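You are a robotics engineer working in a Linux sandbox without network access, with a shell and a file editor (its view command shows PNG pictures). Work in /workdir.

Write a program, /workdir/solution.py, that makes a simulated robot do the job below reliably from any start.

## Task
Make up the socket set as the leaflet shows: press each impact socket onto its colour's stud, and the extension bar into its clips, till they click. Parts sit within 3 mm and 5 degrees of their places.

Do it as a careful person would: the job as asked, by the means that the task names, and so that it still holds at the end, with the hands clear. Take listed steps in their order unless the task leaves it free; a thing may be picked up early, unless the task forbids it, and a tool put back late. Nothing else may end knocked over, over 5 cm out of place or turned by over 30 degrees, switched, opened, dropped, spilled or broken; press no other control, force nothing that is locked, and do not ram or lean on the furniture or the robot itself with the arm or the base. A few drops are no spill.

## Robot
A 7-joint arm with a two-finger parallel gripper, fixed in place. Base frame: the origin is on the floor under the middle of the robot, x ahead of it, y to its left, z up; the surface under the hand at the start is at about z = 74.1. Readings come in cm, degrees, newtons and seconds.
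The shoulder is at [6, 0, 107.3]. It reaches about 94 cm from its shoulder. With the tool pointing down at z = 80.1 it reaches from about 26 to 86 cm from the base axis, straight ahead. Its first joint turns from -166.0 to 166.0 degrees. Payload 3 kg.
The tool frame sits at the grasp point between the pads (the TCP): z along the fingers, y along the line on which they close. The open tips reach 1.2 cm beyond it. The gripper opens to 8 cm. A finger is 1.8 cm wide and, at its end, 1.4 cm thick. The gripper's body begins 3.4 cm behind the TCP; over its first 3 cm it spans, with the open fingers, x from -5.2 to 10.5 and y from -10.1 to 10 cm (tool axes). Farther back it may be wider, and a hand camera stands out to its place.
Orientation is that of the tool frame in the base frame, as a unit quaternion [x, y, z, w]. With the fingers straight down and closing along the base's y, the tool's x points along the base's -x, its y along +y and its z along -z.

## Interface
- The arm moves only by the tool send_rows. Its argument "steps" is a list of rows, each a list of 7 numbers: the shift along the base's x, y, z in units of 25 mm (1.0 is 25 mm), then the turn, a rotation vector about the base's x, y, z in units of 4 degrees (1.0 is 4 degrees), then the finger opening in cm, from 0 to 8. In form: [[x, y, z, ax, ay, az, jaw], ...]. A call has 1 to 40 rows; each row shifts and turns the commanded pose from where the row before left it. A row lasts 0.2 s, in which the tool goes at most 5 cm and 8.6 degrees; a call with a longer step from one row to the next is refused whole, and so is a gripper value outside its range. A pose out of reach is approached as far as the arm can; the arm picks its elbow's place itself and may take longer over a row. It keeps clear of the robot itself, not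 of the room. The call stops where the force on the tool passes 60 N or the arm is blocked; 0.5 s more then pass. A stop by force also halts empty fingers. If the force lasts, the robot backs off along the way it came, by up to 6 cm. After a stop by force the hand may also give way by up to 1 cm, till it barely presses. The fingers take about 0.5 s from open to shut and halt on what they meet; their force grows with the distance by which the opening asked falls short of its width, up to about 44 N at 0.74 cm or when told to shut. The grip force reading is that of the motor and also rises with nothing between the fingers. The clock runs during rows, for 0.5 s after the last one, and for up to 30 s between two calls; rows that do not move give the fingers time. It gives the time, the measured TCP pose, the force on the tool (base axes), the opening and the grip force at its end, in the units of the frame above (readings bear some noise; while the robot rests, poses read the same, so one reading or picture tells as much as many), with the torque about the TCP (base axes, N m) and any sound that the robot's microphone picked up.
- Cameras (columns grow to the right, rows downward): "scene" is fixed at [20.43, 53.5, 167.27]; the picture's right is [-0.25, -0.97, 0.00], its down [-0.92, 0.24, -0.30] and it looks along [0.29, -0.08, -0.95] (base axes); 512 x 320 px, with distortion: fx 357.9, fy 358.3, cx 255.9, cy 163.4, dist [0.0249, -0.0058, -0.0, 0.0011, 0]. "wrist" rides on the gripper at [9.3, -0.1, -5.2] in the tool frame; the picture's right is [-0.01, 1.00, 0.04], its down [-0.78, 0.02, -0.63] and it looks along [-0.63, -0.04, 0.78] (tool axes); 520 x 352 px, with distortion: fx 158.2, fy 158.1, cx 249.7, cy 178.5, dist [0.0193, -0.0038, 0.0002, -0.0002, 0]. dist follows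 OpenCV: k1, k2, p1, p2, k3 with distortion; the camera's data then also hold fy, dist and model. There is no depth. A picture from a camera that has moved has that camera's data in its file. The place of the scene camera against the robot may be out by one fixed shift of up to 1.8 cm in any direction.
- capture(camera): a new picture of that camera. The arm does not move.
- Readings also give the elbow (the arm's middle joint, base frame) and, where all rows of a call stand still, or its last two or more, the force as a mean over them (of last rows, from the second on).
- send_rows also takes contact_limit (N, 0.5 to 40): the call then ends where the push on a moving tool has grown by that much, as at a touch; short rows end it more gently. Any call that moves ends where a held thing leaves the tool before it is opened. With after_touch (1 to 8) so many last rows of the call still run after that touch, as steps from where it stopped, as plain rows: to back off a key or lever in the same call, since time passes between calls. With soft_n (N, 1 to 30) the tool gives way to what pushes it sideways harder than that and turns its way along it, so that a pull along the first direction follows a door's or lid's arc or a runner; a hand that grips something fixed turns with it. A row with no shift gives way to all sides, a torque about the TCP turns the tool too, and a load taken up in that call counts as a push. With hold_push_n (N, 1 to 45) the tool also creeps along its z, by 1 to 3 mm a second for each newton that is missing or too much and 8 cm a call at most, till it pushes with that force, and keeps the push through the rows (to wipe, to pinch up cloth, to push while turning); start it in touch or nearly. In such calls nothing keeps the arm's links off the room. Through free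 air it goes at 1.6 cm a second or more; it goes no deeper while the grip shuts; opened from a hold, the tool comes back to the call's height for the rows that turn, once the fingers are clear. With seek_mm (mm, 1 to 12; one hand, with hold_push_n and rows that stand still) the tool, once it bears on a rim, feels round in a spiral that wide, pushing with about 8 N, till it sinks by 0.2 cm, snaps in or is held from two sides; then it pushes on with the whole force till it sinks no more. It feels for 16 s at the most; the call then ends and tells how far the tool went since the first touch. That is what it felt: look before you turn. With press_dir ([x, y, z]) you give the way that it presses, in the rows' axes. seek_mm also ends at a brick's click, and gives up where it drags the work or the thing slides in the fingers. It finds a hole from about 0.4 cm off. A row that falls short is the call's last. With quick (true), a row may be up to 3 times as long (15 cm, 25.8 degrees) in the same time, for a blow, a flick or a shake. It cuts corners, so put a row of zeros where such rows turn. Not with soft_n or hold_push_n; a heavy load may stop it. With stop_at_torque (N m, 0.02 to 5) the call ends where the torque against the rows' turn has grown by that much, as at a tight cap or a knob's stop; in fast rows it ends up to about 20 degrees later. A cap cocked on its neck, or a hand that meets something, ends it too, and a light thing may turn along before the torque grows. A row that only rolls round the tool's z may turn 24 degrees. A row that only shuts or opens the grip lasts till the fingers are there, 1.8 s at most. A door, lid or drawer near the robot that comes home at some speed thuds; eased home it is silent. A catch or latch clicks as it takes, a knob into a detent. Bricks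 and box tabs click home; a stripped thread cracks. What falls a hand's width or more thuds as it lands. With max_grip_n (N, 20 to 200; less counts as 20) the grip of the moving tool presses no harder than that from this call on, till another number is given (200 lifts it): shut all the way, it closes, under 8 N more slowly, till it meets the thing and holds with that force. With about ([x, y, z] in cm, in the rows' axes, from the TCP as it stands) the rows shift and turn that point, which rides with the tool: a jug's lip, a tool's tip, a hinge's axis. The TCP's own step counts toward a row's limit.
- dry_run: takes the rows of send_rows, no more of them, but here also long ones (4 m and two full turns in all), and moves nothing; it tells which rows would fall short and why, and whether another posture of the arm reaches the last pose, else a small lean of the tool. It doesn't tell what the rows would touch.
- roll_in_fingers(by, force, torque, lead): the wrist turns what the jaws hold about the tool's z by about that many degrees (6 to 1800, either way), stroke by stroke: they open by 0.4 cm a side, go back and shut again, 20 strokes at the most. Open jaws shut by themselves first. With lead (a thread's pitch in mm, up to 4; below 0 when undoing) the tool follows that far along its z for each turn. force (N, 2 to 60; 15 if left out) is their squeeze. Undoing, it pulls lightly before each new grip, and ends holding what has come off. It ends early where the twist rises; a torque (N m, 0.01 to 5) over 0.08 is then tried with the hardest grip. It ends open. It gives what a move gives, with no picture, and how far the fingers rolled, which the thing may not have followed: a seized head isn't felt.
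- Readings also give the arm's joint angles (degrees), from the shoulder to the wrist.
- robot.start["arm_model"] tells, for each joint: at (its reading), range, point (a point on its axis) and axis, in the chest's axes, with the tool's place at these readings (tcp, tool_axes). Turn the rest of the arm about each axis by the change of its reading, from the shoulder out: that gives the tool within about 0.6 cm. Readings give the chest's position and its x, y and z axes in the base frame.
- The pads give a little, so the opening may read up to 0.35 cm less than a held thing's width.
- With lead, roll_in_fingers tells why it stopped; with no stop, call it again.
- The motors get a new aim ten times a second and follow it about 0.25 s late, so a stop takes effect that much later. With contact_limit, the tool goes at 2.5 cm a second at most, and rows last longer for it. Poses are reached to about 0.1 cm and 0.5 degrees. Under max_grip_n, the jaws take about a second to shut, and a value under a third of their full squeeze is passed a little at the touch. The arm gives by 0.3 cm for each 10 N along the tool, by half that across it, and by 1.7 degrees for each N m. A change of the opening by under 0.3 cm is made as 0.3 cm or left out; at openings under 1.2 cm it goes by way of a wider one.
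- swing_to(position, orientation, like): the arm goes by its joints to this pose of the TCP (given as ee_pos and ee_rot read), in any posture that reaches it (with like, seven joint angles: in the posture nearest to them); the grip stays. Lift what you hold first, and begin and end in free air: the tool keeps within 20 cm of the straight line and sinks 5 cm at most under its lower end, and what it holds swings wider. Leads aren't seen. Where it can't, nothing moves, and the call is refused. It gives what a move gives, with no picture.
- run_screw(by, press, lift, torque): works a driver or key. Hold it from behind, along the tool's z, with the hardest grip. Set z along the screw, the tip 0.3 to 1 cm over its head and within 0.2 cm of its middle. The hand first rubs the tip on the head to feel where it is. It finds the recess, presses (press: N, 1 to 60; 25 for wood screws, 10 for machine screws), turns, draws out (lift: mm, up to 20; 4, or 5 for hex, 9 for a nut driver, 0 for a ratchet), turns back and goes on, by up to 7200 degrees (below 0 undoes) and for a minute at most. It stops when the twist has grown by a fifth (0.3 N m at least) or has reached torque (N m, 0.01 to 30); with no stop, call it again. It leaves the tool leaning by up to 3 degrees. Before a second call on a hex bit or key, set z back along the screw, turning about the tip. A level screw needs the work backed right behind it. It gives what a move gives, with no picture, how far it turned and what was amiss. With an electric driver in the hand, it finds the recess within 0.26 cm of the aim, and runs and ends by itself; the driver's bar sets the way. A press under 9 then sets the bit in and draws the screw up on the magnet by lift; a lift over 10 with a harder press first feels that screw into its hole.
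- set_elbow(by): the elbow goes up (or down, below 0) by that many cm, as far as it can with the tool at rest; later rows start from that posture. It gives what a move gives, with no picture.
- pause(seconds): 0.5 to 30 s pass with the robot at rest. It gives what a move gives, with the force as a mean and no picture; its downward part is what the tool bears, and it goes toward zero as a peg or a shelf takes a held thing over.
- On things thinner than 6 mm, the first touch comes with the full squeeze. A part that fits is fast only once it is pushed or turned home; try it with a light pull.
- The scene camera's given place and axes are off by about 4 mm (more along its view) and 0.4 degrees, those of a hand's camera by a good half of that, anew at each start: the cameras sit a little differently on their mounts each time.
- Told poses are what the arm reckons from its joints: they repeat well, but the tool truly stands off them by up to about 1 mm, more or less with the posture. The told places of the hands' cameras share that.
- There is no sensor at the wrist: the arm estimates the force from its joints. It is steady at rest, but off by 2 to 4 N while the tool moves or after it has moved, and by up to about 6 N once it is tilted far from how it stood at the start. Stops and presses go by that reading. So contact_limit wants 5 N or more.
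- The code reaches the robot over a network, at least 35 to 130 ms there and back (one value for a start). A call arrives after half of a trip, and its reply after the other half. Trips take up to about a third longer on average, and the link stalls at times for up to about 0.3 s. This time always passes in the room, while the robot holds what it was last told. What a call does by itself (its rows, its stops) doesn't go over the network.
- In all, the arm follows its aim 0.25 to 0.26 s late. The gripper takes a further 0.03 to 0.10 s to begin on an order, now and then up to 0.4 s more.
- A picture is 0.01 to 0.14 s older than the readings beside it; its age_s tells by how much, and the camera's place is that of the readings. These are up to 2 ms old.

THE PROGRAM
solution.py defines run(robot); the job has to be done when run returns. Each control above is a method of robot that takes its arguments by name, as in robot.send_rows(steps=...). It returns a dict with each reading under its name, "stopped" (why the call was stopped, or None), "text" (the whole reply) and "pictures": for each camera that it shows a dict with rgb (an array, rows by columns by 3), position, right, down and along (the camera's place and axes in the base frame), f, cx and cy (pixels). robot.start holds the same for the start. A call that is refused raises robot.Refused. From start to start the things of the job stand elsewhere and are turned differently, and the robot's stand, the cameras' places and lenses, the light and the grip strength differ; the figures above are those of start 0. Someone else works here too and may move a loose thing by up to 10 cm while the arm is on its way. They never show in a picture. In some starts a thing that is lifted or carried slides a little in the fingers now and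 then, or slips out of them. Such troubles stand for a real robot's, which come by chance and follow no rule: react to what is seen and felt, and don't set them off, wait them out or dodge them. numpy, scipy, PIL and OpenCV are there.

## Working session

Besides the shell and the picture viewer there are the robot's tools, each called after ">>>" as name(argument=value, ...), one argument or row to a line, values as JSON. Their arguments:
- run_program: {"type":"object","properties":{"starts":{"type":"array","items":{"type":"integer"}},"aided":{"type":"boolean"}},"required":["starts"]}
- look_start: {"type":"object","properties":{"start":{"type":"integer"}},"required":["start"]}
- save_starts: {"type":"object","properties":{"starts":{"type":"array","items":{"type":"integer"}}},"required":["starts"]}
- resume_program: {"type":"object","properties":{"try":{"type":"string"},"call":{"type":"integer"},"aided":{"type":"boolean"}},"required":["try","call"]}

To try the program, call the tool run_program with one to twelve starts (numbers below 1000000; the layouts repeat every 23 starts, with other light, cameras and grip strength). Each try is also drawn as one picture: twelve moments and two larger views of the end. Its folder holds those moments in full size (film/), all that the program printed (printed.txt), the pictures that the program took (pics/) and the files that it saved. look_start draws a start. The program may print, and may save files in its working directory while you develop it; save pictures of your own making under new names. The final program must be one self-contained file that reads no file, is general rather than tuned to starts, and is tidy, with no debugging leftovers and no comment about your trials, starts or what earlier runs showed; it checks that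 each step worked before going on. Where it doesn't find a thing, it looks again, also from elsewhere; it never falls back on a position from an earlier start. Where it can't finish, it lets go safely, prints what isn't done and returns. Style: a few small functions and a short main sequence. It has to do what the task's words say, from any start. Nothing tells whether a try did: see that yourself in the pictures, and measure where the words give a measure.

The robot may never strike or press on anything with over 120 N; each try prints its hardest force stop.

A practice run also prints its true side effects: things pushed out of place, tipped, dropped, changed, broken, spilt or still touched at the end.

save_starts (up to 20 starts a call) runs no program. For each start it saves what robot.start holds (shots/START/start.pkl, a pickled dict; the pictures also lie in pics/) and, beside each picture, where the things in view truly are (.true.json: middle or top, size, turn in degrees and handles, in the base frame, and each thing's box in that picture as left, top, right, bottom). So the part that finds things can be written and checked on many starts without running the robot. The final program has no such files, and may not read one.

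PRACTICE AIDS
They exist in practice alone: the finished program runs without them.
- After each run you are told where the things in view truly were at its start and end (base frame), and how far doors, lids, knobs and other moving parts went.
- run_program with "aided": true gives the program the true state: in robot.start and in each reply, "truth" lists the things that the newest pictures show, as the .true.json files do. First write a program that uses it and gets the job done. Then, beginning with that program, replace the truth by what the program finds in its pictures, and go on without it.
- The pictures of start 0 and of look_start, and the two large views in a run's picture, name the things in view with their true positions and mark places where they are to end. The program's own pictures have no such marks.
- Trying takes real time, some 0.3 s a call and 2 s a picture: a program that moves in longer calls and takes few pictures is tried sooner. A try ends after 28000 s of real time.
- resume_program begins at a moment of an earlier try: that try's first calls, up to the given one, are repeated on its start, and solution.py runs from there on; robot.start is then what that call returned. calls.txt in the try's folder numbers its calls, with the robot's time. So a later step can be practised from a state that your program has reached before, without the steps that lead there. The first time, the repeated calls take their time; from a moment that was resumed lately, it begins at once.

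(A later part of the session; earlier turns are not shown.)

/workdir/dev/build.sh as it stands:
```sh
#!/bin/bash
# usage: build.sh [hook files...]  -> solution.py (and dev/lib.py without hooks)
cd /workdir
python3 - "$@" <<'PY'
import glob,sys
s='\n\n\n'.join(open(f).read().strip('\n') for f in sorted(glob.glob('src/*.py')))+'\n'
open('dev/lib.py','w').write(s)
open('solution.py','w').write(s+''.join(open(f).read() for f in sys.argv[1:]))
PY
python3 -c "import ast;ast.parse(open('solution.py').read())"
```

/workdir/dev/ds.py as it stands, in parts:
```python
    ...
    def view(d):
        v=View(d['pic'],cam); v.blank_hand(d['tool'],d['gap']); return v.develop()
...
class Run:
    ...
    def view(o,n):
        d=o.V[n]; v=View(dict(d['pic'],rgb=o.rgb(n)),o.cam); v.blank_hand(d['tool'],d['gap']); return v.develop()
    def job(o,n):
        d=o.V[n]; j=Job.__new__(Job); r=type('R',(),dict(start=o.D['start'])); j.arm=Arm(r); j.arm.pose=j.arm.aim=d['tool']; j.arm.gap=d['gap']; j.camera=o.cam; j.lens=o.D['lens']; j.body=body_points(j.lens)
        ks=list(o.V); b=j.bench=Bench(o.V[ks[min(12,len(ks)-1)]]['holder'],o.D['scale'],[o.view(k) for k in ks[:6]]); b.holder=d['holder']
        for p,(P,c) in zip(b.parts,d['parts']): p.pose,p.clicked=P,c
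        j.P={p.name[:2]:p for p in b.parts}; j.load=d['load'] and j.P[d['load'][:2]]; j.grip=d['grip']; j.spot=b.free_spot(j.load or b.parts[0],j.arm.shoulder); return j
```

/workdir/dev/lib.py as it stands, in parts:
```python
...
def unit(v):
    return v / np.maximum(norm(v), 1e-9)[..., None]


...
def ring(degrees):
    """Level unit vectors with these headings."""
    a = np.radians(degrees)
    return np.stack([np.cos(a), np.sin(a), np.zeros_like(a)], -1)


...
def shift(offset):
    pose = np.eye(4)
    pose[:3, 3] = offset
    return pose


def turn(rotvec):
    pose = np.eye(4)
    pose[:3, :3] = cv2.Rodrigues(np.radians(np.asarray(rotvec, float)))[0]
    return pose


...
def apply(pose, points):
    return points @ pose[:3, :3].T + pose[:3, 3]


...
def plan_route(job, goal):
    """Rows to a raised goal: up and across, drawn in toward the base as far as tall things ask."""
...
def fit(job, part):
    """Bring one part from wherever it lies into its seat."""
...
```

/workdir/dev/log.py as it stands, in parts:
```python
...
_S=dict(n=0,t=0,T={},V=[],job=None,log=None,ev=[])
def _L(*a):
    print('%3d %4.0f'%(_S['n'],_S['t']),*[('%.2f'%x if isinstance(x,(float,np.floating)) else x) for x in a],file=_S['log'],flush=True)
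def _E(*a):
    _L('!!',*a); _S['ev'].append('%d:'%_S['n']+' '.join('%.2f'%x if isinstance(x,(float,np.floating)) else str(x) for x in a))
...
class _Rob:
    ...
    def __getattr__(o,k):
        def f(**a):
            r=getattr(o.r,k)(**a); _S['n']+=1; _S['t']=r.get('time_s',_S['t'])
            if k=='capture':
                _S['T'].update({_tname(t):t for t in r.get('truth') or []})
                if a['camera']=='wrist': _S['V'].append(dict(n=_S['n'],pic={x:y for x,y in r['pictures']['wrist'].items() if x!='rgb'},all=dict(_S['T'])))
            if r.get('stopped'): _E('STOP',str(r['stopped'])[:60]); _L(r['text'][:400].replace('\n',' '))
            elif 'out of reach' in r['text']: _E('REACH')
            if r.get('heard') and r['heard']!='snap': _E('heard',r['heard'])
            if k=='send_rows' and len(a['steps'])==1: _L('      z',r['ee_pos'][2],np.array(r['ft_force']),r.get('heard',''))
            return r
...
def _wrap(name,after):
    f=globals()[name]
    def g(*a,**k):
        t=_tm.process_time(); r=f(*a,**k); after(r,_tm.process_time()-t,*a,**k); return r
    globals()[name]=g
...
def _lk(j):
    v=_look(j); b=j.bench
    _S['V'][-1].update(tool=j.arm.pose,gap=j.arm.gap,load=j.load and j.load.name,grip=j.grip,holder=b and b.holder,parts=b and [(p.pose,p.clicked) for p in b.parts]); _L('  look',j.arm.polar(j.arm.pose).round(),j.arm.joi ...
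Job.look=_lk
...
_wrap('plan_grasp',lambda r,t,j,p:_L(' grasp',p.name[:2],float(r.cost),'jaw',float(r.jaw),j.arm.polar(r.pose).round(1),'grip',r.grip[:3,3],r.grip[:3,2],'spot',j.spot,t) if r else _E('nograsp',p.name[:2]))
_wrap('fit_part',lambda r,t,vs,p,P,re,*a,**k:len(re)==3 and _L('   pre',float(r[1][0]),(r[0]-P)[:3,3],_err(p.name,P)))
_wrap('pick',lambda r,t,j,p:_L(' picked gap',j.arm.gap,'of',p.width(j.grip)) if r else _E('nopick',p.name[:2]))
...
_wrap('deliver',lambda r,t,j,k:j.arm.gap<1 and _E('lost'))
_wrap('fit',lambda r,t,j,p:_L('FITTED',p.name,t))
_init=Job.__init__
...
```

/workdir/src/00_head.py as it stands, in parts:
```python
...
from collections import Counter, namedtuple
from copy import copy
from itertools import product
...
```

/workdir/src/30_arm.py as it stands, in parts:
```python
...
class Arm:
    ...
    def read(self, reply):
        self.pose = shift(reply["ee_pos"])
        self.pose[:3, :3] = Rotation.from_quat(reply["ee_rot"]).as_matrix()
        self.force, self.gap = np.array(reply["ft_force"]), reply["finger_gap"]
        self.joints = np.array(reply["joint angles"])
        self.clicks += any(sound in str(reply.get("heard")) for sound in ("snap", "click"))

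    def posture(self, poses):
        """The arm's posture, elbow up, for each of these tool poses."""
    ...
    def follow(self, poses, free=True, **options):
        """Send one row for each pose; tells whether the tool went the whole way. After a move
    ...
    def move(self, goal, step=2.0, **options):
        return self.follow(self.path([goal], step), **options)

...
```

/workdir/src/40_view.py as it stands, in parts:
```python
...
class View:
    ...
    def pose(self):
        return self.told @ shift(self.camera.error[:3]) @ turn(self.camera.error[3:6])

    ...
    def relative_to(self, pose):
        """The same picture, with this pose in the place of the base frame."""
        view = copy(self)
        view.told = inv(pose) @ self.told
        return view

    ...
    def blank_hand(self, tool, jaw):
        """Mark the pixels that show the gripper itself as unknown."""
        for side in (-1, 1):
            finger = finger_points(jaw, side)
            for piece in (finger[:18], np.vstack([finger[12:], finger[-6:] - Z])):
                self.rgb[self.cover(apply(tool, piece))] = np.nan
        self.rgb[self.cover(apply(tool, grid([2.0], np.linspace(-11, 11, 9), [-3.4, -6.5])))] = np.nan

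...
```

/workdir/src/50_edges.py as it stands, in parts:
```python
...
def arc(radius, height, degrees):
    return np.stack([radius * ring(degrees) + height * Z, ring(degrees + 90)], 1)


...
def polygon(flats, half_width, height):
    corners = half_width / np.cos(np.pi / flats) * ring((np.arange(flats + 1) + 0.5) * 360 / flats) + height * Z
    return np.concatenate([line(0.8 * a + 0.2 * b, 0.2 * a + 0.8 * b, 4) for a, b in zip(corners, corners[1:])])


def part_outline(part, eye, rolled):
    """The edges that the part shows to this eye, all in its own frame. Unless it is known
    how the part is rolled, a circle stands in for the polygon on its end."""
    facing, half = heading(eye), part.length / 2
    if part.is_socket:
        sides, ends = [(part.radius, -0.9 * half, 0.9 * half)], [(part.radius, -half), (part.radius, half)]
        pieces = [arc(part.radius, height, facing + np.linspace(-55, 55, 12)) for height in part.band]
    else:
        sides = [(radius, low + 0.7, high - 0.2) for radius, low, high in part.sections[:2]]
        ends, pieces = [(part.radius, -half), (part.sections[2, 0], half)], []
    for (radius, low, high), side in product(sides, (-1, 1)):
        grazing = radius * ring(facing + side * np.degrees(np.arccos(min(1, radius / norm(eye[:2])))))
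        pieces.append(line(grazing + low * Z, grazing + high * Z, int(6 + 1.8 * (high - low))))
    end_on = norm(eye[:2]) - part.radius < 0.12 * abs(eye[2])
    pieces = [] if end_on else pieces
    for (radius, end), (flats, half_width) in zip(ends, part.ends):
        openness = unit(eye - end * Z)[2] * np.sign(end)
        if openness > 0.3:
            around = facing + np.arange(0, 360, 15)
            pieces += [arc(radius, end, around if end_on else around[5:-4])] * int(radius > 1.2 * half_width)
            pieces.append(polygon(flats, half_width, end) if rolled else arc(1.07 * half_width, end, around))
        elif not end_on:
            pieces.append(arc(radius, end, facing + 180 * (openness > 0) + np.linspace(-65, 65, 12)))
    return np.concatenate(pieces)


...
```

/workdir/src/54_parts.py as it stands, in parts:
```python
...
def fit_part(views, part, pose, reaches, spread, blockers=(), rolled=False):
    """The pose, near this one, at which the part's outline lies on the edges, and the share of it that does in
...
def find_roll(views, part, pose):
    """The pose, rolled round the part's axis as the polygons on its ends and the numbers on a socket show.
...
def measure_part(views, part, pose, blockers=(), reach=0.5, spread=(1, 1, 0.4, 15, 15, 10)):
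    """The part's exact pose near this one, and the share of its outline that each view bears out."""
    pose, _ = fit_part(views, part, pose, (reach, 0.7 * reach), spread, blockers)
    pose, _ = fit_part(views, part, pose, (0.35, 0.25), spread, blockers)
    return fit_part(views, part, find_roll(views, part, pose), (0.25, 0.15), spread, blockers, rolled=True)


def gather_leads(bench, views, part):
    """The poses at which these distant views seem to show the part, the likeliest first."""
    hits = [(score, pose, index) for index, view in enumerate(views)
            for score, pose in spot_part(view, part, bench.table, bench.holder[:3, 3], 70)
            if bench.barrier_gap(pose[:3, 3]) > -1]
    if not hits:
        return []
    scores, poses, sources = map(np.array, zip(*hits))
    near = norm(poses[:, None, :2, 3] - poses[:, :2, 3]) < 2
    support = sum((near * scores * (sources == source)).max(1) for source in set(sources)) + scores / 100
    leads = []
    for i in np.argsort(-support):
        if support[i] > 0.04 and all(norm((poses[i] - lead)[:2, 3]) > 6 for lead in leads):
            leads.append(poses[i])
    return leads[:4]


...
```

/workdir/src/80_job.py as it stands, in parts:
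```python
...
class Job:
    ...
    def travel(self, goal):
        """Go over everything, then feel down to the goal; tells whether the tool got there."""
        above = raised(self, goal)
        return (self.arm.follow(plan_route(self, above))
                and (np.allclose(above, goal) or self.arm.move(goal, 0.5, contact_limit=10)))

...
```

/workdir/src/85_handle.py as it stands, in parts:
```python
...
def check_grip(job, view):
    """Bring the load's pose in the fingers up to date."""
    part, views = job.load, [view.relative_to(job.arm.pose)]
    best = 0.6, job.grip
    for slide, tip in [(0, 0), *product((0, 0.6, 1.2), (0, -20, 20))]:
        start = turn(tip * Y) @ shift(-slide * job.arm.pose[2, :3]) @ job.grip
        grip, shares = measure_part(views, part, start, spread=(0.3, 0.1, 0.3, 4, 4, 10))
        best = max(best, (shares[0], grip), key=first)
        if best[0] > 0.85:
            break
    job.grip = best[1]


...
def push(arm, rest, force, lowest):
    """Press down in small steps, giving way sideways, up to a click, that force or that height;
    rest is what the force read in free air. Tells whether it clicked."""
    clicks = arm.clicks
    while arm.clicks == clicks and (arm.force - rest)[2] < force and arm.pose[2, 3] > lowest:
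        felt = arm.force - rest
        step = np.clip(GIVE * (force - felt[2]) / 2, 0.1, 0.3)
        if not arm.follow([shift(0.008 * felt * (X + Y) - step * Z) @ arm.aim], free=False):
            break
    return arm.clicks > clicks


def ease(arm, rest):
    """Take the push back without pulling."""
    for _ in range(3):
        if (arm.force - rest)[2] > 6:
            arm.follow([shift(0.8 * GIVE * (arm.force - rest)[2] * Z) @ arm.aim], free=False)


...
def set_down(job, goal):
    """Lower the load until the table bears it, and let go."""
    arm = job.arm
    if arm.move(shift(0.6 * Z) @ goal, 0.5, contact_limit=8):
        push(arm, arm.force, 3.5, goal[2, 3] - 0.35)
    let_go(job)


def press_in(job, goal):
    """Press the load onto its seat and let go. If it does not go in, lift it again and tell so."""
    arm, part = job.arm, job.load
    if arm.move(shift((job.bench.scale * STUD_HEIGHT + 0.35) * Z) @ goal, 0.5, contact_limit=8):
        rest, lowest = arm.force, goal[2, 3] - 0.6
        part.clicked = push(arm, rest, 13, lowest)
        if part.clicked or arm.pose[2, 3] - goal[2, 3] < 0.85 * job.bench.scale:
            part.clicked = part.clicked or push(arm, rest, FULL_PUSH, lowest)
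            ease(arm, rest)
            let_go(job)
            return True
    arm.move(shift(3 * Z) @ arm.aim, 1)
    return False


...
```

```bash
cd /workdir && python3 - <<'E'
s=open('src/50_edges.py').read()
s=s.replace('''Unless it is known
    how the part is rolled, a circle stands in for the polygon on its end."""''','''The polygon on its
    end is left out unless it is known how the part is rolled."""''')
s=s.replace('''            pieces.append(polygon(flats, half_width, end) if rolled else arc(1.07 * half_width, end, around))
''','''            pieces += [polygon(flats, half_width, end)] * int(rolled or not pieces)
''')
open('src/50_edges.py','w').write(s)
s=open('src/54_parts.py').read()
s=s.replace("(0.35, 0.25), spread, blockers)","(0.3, 0.2), spread, blockers)").replace("(0.25, 0.15), spread, blockers, rolled=True)","(0.15, 0.12), spread, blockers, rolled=True)")
open('src/54_parts.py','w').write(s)
s=open('src/40_view.py').read()
s=s.replace('''            for piece in (finger[:18], np.vstack([finger[12:], finger[-6:] - Z])):''','''            outer = np.vstack([finger[13::2], finger[-5::2] - Z])
            for piece in (finger[:18], np.vstack([outer, outer - 1.7 * side * Y])):''')
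open('src/40_view.py','w').write(s)
s=open('src/30_arm.py').read()
s=s.replace('''        self.joints = np.array(reply["joint angles"])
''','''        self.elbow = np.array(reply["elbow"])
''')
s+='''
    def raise_elbow(self):
        """The elbow drifts aside as the hand turns; all plans take it to be up."""
        for _ in range(3):
            if abs(np.cross(self.elbow - self.shoulder, unit((self.posture(self.pose).wrist - self.shoulder) * (X + Y)))[2]) > 7:
                with suppress(self.robot.Refused):
                    self.read(self.robot.set_elbow(by=20))
'''
open('src/30_arm.py','w').write(s)
s=open('src/00_head.py').read()
s=s.replace("from copy","from contextlib import suppress\nfrom copy")
open('src/00_head.py','w').write(s)
s=open('src/80_job.py').read()
s=s.replace('''        return (self.arm.follow(plan_route(self, above))
                and (np.allclose(above, goal) or self.arm.move(goal, 0.5, contact_limit=10)))''','''        if not self.arm.follow(plan_route(self, above)):
            return False
        self.arm.raise_elbow()
        return np.allclose(above, goal) or self.arm.move(goal, 0.5, contact_limit=10)''')
open('src/80_job.py','w').write(s)
s=open('src/85_handle.py').read()
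s=s.replace("/ 2, 0.1, 0.3)","/ 2, 0.15, 0.3)")
s=s.replace("shift(0.6 * Z) @ goal, 0.5, contact_limit=8):\n        push(arm, arm.force, 3.5, goal[2, 3] - 0.35)","shift(0.4 * Z) @ goal, 0.5, contact_limit=8):\n        push(arm, arm.force, 4.5, goal[2, 3] - 0.3)")
s=s.replace('''        part.clicked = push(arm, rest, 13, lowest)
        if part.clicked or arm.pose[2, 3] - goal[2, 3] < 0.85 * job.bench.scale:
''','''        part.clicked = push(arm, rest, 12, lowest)
        if arm.pose[2, 3] > entered:
            wiggle(arm)
            part.clicked = push(arm, rest, 16, lowest)
        if part.clicked or arm.pose[2, 3] <= entered:
''').replace("rest, lowest = arm.force, goal[2, 3] - 0.6","rest, entered, lowest = arm.force, goal[2, 3] + 0.8 * job.bench.scale, goal[2, 3] - 0.6")
s=s.replace('''def ease(arm''','''def wiggle(arm):
    """Rub round a little, twisting to and fro, so that a part on the edge of its seat slides in."""
    arm.follow([shift(0.12 * ring(phase)) @ arm.aim @ turn(4 * ring(phase / 2)[1] * Z) for phase in range(0, 720, 60)]
               + [arm.aim], free=False)


def ease(arm''')
s=s.replace('''        best = max(best, (shares[0], grip), key=first)
        if best[0] > 0.85:''','''        best = max(best, (shares[0] - 0.1 * bool(slide or tip), grip), key=first)
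        if best[0] > 0.8:''').replace("[(0, 0), *product((0, 0.6, 1.2), (0, -20, 20))]","product((0, 0.6, 1.2), (0, -20, 20))")
open('src/85_handle.py','w').write(s)
s=open('dev/log.py').read()
s=s.replace("j.arm.joints.round()","np.array(_S['q']).round()").replace("_S['t']=r.get('time_s',_S['t'])","_S['t']=r.get('time_s',_S['t']); _S['q']=r.get('joint angles',_S.get('q'))")
s=s.replace("_wrap('fit',","_wrap('wiggle',lambda r,t,a:_E('wiggle'))\n_wrap('fit',")
s=s.replace("if k=='send_rows' and len(a['steps'])==1: _L('      z',r['ee_pos'][2],np.array(r['ft_force']),r.get('heard',''))","if k=='send_rows' and len(a['steps'])==1: _L('      z',r['ee_pos'][2],*['%.0f'%x for x in r['ft_force']],r.get('heard',''))")
open('dev/log.py','w').write(s)
E
cat > dev/lg.sh <<'E'
#!/bin/bash
# lg.sh RUN from to : compact log
awk -v a=$2 -v b=$3 '$1>=a && $1<=b' /workdir/runs/$1/log.txt | grep -v "other\|inspect" | awk '/   z /{printf "%s/%s%s ",$4,$7,$8; next}{print}' | sed 's/  */ /g; s/\[ /[/g; s/\. / /g; s/\.\]/]/g' | cut -c1-${4:-300}
E
chmod +x dev/lg.sh; dev/build.sh dev/log.py; cd dev; cat > t12.py <<'E'
# in-hand top-grasp accuracy over runs
from ds import *
R=[]
for pat in sys.argv[1:]:
  for f in sorted(glob.glob('/workdir/runs/'+pat)):
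    r=Run(f.split('/')[-1])
    for n,d in r.V.items():
        if d['load'] and d['gap']>1 and d['grip'][2,2]<-.97:
            p=r.parts[d['load'][:2]]; v=r.view(n).relative_to(d['tool']); c=apply(inv(d['tool']),np.array(d['all'][p.name]['centre'])); G=d['grip'].copy(); G[:3,3]=c*[1,0,1]
            out=[]
            for dx,dz in ((0,0),(.3,0),(-.3,0),(0,.4)):
                P,e=measure_part([v],p,shift([dx,0,dz])@G,spread=(0.3, 0.1, 0.3, 4, 4, 10)); out.append([e[0],*(P-G)[[0,2],3]])
            out=np.array(out); R.append(out)
            if abs(out[:,1:]).max()>.2: print(f[-11:],n,p.name[:2],out.ravel())
R=np.array(R); print(len(R),R.mean(0).ravel(),R.std(0).ravel())
E
python3 t12.py '016*'
```

```text
016_start18 259 17 [ 0.83 -0.41  0.28  0.83 -0.41  0.28  0.81 -0.41  0.27  0.83 -0.41  0.27]
016_start18 349 17 [ 0.96 -0.03 -0.01  0.78 -0.31  0.29  0.98 -0.03 -0.01  0.78 -0.3   0.28]
13 [ 0.91 -0.05 -0.03  0.91 -0.07 -0.01  0.91 -0.05 -0.03  0.91 -0.06 -0.01] [0.07 0.11 0.09 0.06 0.13 0.13 0.07 0.11 0.09 0.06 0.13 0.12]
```

```bash
cd /workdir && python3 - <<'E'
s=open('src/54_parts.py').read()
i,k=s.index("    pose, _ = fit_part(views, part, pose, (reach"),s.index("def gather_leads")
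s=s[:i]+'''    for reaches in ((reach, 0.7 * reach), (0.3, 0.2)):
        pose, _ = fit_part(views, part, pose, reaches, spread, blockers)
    pose, sight = find_roll(views, part, pose), unit(pose[:3, 3] - views[0].eye)
    fits = [fit_part(views, part, shift(depth * sight) @ pose, (0.17, 0.14, 0.12), spread, blockers, rolled=True)
            for depth in ((0, -0.5, 0.5) if len(views) == 1 else (0,))]
    return max(fits, key=lambda fit: fit[1].sum())


'''+s[k:]
open('src/54_parts.py','w').write(s)
s=open('dev/log.py').read()
s=s.replace("len(re)==3 and","re[0]==0.4 and")
open('dev/log.py','w').write(s)
E
dev/build.sh dev/log.py; cd dev; python3 t12.py '016*'
```

```text
13 [ 0.93 -0.02 -0.06  0.93 -0.02 -0.06  0.94 -0.02 -0.06  0.93 -0.02 -0.06] [0.05 0.04 0.03 0.05 0.04 0.03 0.05 0.04 0.03 0.04 0.04 0.03]
```

>>> run_program(
  starts=[0,4,5,8,12,14],
  aided=true,
)

```text
start 0: the program ran to its end; ended at 792 s after 495 calls; force stops 0; side effects: none; picture: runs/018_start0/film.png
truly, at the start (base frame, cm): socket holder middle [48.8, 53.4, 75.8], turned -42.0 degrees; fifteen-millimetre impact socket middle [58.8, 63.2, 75.3], turned 29.0 degrees; seventeen-millimetre impact socket middle [43.9, 41.1, 75.3], turned 141.0 degrees; nineteen-millimetre impact socket middle [46.0, 35.3, 75.4], turned 178.0 degrees; twenty-one-millimetre impact socket middle [36.6, 70.9, 76.4], turned -170.0 degrees; twenty-two-millimetre impact socket middle [25.8, 56.4, 76.8], turned 48.0 degrees; twenty-four-millimetre impact socket middle [63.2, 28.7, 76.9], turned 54.0 degrees; twenty-seven-millimetre impact socket middle [36.5, 40.1, 76.0], turned -20.0 degrees; thirty-millimetre impact socket middle [72.2, 34.8, 76.9], turned 0.0 degrees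; long extension bar middle [55.2, 23.9, 76.5], turned -41.0 degrees; socket set parts board middle [60.4, 29.9, 75.2], turned -41.0 degrees
truly, at the end (base frame, cm): socket holder middle [51.3, 51.7, 75.8], turned -43.0 degrees; fifteen-millimetre impact socket middle [44.9, 57.0, 77.3], turned 138.0 degrees; seventeen-millimetre impact socket middle [49.0, 53.3, 77.3], turned 139.0 degrees; nineteen-millimetre impact socket middle [53.1, 49.5, 77.3], turned -44.0 degrees; twenty-one-millimetre impact socket middle [57.1, 45.8, 77.3], turned 136.0 degrees; twenty-two-millimetre impact socket middle [48.7, 61.1, 77.3], turned 49.0 degrees; twenty-four-millimetre impact socket middle [52.8, 57.3, 77.4], turned 47.0 degrees; twenty-seven-millimetre impact socket middle [56.8, 53.6, 77.4], turned -43.0 degrees; thirty-millimetre impact socket middle [60.9, 49.8, 77.4], turned -44.0 degrees; long extension bar middle [47.5, 47.6, 77.0], turned -43.0 degrees; socket set parts board middle [60.4, 29.9, 75.2], turned -41.0 degrees; socket set parts board middle [28.9, 64.9, 74.5], turned -35.0 degrees
All eight sockets and the extension bar have clicked home.
['23:REACH', '24:nocalib', '36:survey', '118:refind holder', '191:REACH', '214:REACH', '217:REACH', '247:REACH', '248:nograsp 15', '248:nopick 15', '252:nograsp 15', '252:nopick 15', '256:nograsp 15', '256:nopick 15']

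start 4: the program ran to its end; ended at 907 s after 557 calls; force stops 0; side effects: none; picture: runs/018_start4/film.png
truly, at the start (base frame, cm): socket holder middle [60.8, 29.5, 74.9], turned -152.0 degrees; fifteen-millimetre impact socket middle [51.5, 15.1, 74.3], turned -164.0 degrees; seventeen-millimetre impact socket middle [78.4, 23.8, 74.4], turned 15.0 degrees; nineteen-millimetre impact socket middle [72.7, -5.7, 74.5], turned -174.0 degrees; twenty-one-millimetre impact socket middle [47.1, 41.9, 74.6], turned 49.0 degrees; twenty-two-millimetre impact socket middle [50.2, 50.8, 75.8], turned -96.0 degrees; twenty-four-millimetre impact socket middle [91.2, 1.4, 75.1], turned 106.0 degrees; twenty-seven-millimetre impact socket middle [63.8, 47.3, 75.9], turned -28.0 degrees; thirty-millimetre impact socket middle [54.5, 5.0, 75.5], turned -48.0 degrees; long extension bar middle [61.8, 5.5, 75.0], turned 152.0 degrees; socket set parts board middle [69.7, 6.0, 74.3], turned -86.0 degrees
truly, at the end (base frame, cm): socket holder middle [60.8, 29.5, 74.9], turned -152.0 degrees; fifteen-millimetre impact socket middle [68.0, 33.7, 76.3], turned 115.0 degrees; seventeen-millimetre impact socket middle [63.1, 31.1, 76.3], turned -152.0 degrees; nineteen-millimetre impact socket middle [58.2, 28.5, 76.3], turned -63.0 degrees; twenty-one-millimetre impact socket middle [53.3, 26.0, 76.3], turned 118.0 degrees; twenty-two-millimetre impact socket middle [70.5, 28.8, 76.3], turned -152.0 degrees; twenty-four-millimetre impact socket middle [65.7, 26.2, 76.4], turned 117.0 degrees; twenty-seven-millimetre impact socket middle [60.8, 23.7, 76.4], turned -62.0 degrees; thirty-millimetre impact socket middle [55.9, 21.1, 76.4],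 turned -62.0 degrees; long extension bar middle [58.3, 34.3, 76.0], turned -152.0 degrees; socket set parts board middle [69.8, 6.0, 74.3], turned -86.0 degrees; socket set parts board middle [61.7, 53.6, 73.6], turned -57.0 degrees
All eight sockets and the extension bar have clicked home.
['23:REACH', '50:REACH', '70:wiggle', '103:wiggle', '136:wiggle', '224:REACH', '245:wiggle', '289:REACH', '302:REACH', '305:miss 15', '315:REACH', '318:survey', '326:miss 15', '328:REACH']

start 5: the program ran to its end; ended at 654 s after 437 calls; force stops 0; side effects: none; picture: runs/018_start5/film.png
truly, at the start (base frame, cm): socket holder middle [54.0, 16.5, 75.6], turned -4.0 degrees; fifteen-millimetre impact socket middle [47.4, -3.3, 75.0], turned 20.0 degrees; seventeen-millimetre impact socket middle [81.3, 25.8, 75.0], turned 7.0 degrees; nineteen-millimetre impact socket middle [77.0, 0.4, 76.1], turned -175.0 degrees; twenty-one-millimetre impact socket middle [65.7, 44.9, 76.2], turned -66.0 degrees; twenty-two-millimetre impact socket middle [66.8, 51.9, 75.7], turned -93.0 degrees; twenty-four-millimetre impact socket middle [93.8, -11.3, 75.8], turned -1.0 degrees; twenty-seven-millimetre impact socket middle [79.6, 50.5, 76.3], turned -67.0 degrees; thirty-millimetre impact socket middle [61.8, -24.6, 75.8], turned -132.0 degrees; long extension bar middle [59.9, -4.4, 76.3], turned -100.0 degrees
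truly, at the end (base frame, cm): socket holder middle [54.0, 16.5, 75.6], turned -4.0 degrees; fifteen-millimetre impact socket middle [44.7, 16.8, 77.2], turned 87.0 degrees; seventeen-millimetre impact socket middle [50.9, 16.3, 77.2], turned -94.0 degrees; nineteen-millimetre impact socket middle [57.1, 15.9, 77.2], turned 86.0 degrees; twenty-one-millimetre impact socket middle [63.3, 15.4, 77.2], turned 177.0 degrees; twenty-two-millimetre impact socket middle [45.2, 23.0, 77.3], turned 176.0 degrees; twenty-four-millimetre impact socket middle [51.4, 22.5, 77.3], turned 86.0 degrees; twenty-seven-millimetre impact socket middle [57.6, 22.1, 77.3], turned -93.0 degrees; thirty-millimetre impact socket middle [63.8, 21.6, 77.3], turned -94.0 degrees; long extension bar middle [53.6, 10.3, 76.9], turned -4.0 degrees; socket set parts board middle [68.7, -6.0, 74.9], turned -100.0 degrees; socket set parts board middle [69.0, 38.9, 74.1], turned -88.0 degrees
All eight sockets and the extension bar have clicked home.
['94:wiggle', '105:REACH', '108:REACH', '260:REACH', '278:REACH', '312:REACH', '335:REACH', '342:REACH', '372:REACH', '373:REACH', '377:REACH', '411:REACH', '416:REACH']

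start 8: the program ran to its end; ended at 1169 s after 691 calls; force stops 0; side effects: wj pump crank was pushed out of place; picture: runs/018_start8/film.png
truly, at the start (base frame, cm): socket holder middle [62.8, -0.9, 75.0], turned -178.0 degrees; fifteen-millimetre impact socket middle [58.4, 12.8, 75.3], turned -23.0 degrees; seventeen-millimetre impact socket middle [82.4, 14.1, 74.4], turned -4.0 degrees; nineteen-millimetre impact socket middle [69.5, -13.7, 74.6], turned -61.0 degrees; twenty-one-millimetre impact socket middle [78.5, 28.0, 74.7], turned -160.0 degrees; twenty-two-millimetre impact socket middle [69.9, -21.5, 76.0], turned 123.0 degrees; twenty-four-millimetre impact socket middle [58.4, -14.4, 75.2], turned 145.0 degrees; twenty-seven-millimetre impact socket middle [78.6, -3.2, 75.2], turned -122.0 degrees; thirty-millimetre impact socket middle [47.3, 20.4, 76.1], turned 4.0 degrees; long extension bar middle [67.2, 19.1, 75.7], turned 95.0 degrees; socket set parts board middle [58.9, 18.3, 74.3], turned 95.0 degrees; pump crank middle [50.0, 47.1, 77.2], turned -84.0 degrees; shaft cap middle [58.9, 42.1, 74.8], turned -84.0 degrees; priming stopper middle [57.3, 47.6, 75.3], turned -84.0 degrees; wing nut middle [67.3, 42.7, 75.1], turned -89.0 degrees; wing nut middle [63.8, 47.4, 75.1], turned -114.0 degrees
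truly, at the end (base frame, cm): socket holder middle [62.9, -0.9, 75.0], turned -178.0 degrees; fifteen-millimetre impact socket middle [71.5, -0.2, 76.5], turned 90.0 degrees; seventeen-millimetre impact socket middle [65.8, -0.5, 76.5], turned 93.0 degrees; nineteen-millimetre impact socket middle [60.0, -0.6, 76.5], turned 92.0 degrees; twenty-one-millimetre impact socket middle [54.2, -0.8, 76.5], turned 91.0 degrees; twenty-two-millimetre impact socket middle [71.7, -6.0, 76.5], turned 91.0 degrees; twenty-four-millimetre impact socket middle [66.0, -6.2, 76.6], turned -178.0 degrees; twenty-seven-millimetre impact socket middle [60.2, -6.4, 76.6], turned -178.0 degrees; thirty-millimetre impact socket middle [54.4, -6.6, 76.6], turned 3.0 degrees; long extension bar middle [62.7, 4.8, 76.1], turned -178.0 degrees; pump crank middle [42.7, 50.3, 76.3], turned -96.0 degrees
Stopped: the extension bar was not found. Not fitted: extension bar.
['90:STOP stopped in row 5: the held thing left the tool; the commande', '92:lost', '175:REACH', '176:REACH', '177:REACH', '180:REACH', '181:nopick 17', '183:REACH', '190:STOP stopped in row 12: the force on the tool changed by as much ', '191:nopick 17', '197:REACH', '198:REACH', '199:REACH', '204:STOP stopped in row 3: the held thing left the tool; the commande']

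start 12: the program ran to its end; ended at 795 s after 488 calls; force stops 0; side effects: none; picture: runs/018_start12/film.png
truly, at the start (base frame, cm): socket holder middle [35.9, 52.3, 76.4], turned 61.0 degrees; fifteen-millimetre impact socket middle [26.4, 78.9, 76.8], turned 44.0 degrees; seventeen-millimetre impact socket middle [44.9, 69.5, 75.9], turned 1.0 degrees; nineteen-millimetre impact socket middle [78.3, 49.3, 76.0], turned -114.0 degrees; twenty-one-millimetre impact socket middle [17.2, 75.1, 77.1], turned -32.0 degrees; twenty-two-millimetre impact socket middle [50.6, 37.2, 77.4], turned 60.0 degrees; twenty-four-millimetre impact socket middle [76.7, 35.8, 76.6], turned 29.0 degrees; twenty-seven-millimetre impact socket middle [56.7, 46.9, 77.6], turned -52.0 degrees; thirty-millimetre impact socket middle [27.7, 71.0, 77.6], turned -75.0 degrees; long extension bar middle [33.0, 80.7, 77.1], turned 128.0 degrees
truly, at the end (base frame, cm): socket holder middle [36.0, 52.3, 76.4], turned 61.0 degrees; fifteen-millimetre impact socket middle [31.9, 44.3, 78.1], turned -119.0 degrees; seventeen-millimetre impact socket middle [34.8, 49.5, 78.0], turned -120.0 degrees; nineteen-millimetre impact socket middle [37.8, 54.7, 78.0], turned -28.0 degrees; twenty-one-millimetre impact socket middle [40.7, 59.9, 78.0], turned -119.0 degrees; twenty-two-millimetre impact socket middle [26.7, 47.2, 78.0], turned 150.0 degrees; twenty-four-millimetre impact socket middle [29.6, 52.4, 78.1], turned 61.0 degrees; twenty-seven-millimetre impact socket middle [32.6, 57.7, 78.1], turned -30.0 degrees; thirty-millimetre impact socket middle [35.5, 62.9, 78.1], turned -120.0 degrees; long extension bar middle [41.2, 49.4, 77.7], turned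 60.0 degrees; socket set parts board middle [55.9, 40.2, 75.0], turned 142.0 degrees
All eight sockets and the extension bar have clicked home.
['23:REACH', '27:REACH', '70:refind holder', '93:REACH', '123:REACH', '176:REACH', '177:REACH', '178:REACH', '185:REACH', '249:REACH', '253:REACH', '254:REACH', '255:REACH', '262:REACH']

start 14: the program ran to its end; ended at 585 s after 389 calls; force stops 0; side effects: none; picture: runs/018_start14/film.png
truly, at the start (base frame, cm): socket holder middle [56.0, 46.3, 75.7], turned -42.0 degrees; fifteen-millimetre impact socket middle [55.7, 64.0, 75.2], turned 5.0 degrees; seventeen-millimetre impact socket middle [44.9, 39.3, 75.2], turned -153.0 degrees; nineteen-millimetre impact socket middle [64.0, 14.0, 76.2], turned 140.0 degrees; twenty-one-millimetre impact socket middle [28.1, 56.3, 76.4], turned 73.0 degrees; twenty-two-millimetre impact socket middle [68.0, 15.1, 76.7], turned 22.0 degrees; twenty-four-millimetre impact socket middle [64.0, 56.3, 75.9], turned -134.0 degrees; twenty-seven-millimetre impact socket middle [60.0, 22.9, 76.8], turned -97.0 degrees; thirty-millimetre impact socket middle [32.4, 68.4, 76.8], turned 85.0 degrees; long extension bar middle [39.9, 65.3, 75.8], turned 51.0 degrees; socket set parts board middle [67.1, 24.3, 74.4], turned 138.0 degrees
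truly, at the end (base frame, cm): socket holder middle [56.0, 46.3, 75.7], turned -42.0 degrees; fifteen-millimetre impact socket middle [49.2, 51.9, 77.2], turned -39.0 degrees; seventeen-millimetre impact socket middle [53.6, 48.0, 77.2], turned 138.0 degrees; nineteen-millimetre impact socket middle [64.0, 14.0, 76.2], turned 140.0 degrees; twenty-one-millimetre impact socket middle [9.2, 52.9, 75.8], turned 180.0 degrees; twenty-two-millimetre impact socket middle [53.2, 56.2, 77.2], turned 44.0 degrees; twenty-four-millimetre impact socket middle [57.5, 52.3, 77.3], turned -134.0 degrees; twenty-seven-millimetre impact socket middle [61.8, 48.3, 77.3], turned -43.0 degrees; thirty-millimetre impact socket middle [66.2, 44.4, 77.3], turned 47.0 degrees; long extension bar middle [39.9, 65.3, 75.8], turned 51.0 degrees; pump crank middle [13.2, 76.8, 78.0], turned -41.0 degrees; socket set parts board middle [35.1, 62.8, 75.1], turned 127.0 degrees; shaft cap middle [23.3, 79.1, 75.6], turned -41.0 degrees; priming stopper middle [18.3, 82.1, 76.0], turned -41.0 degrees; knurled gland ring middle [12.6, 85.7, 75.6], turned -41.0 degrees; drum pump parts board middle [17.3, 86.3, 74.9], turned -41.0 degrees
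Stopped: the 21 mm socket would not go home. Not fitted: 21 mm socket, 19 mm socket, extension bar.
['23:REACH', '48:wiggle', '83:wiggle', '131:REACH', '173:REACH', '174:REACH', '175:REACH', '179:REACH', '180:REACH', '181:REACH', '190:REACH', '191:REACH', '194:REACH', '228:REACH']
```

```bash
cd /workdir; wc -l src/*.py dev/*; ls runs | tail -20
```

```text
    16 src/00_head.py
    74 src/10_geometry.py
    79 src/20_kit.py
   138 src/30_arm.py
   115 src/40_view.py
   107 src/50_edges.py
   102 src/52_holder.py
   206 src/54_parts.py
   163 src/60_bench.py
   223 src/70_plan.py
   150 src/80_job.py
   194 src/85_handle.py
    15 src/90_main.py
    80 dev/bands.pkl
    27 dev/base.py
    10 dev/build.sh
    10 dev/calib.pkl
    18 dev/cam.py
    54 dev/collect.py
    48 dev/ds.py
    11 dev/elbow.py
    13 dev/fake.py
  1833 dev/fits.pkl
     8 dev/hand.py
     3 dev/lg.sh
  1606 dev/lib.py
    69 dev/log.py
     9 dev/mont.py
    15 dev/t1.py
    26 dev/t10.py
    14 dev/t11.py
    15 dev/t12.py
    15 dev/t2.py
    12 dev/t3.py
    19 dev/t4.py
    25 dev/t5.py
    14 dev/t6.py
    23 dev/t7.py
    21 dev/t8.py
    32 dev/t9.py
    52 dev/t_holder.py
    55 dev/t_meas.py
     0 dev/x28.pkl
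  5719 total
013_start13
013_start14
013_start15
013_start16
013_start17
013_start18
013_start19
013_start20
013_start21
013_start22
014_start0
015_start18
016_start18
017_start18
018_start0
018_start12
018_start14
018_start4
018_start5
018_start8
```

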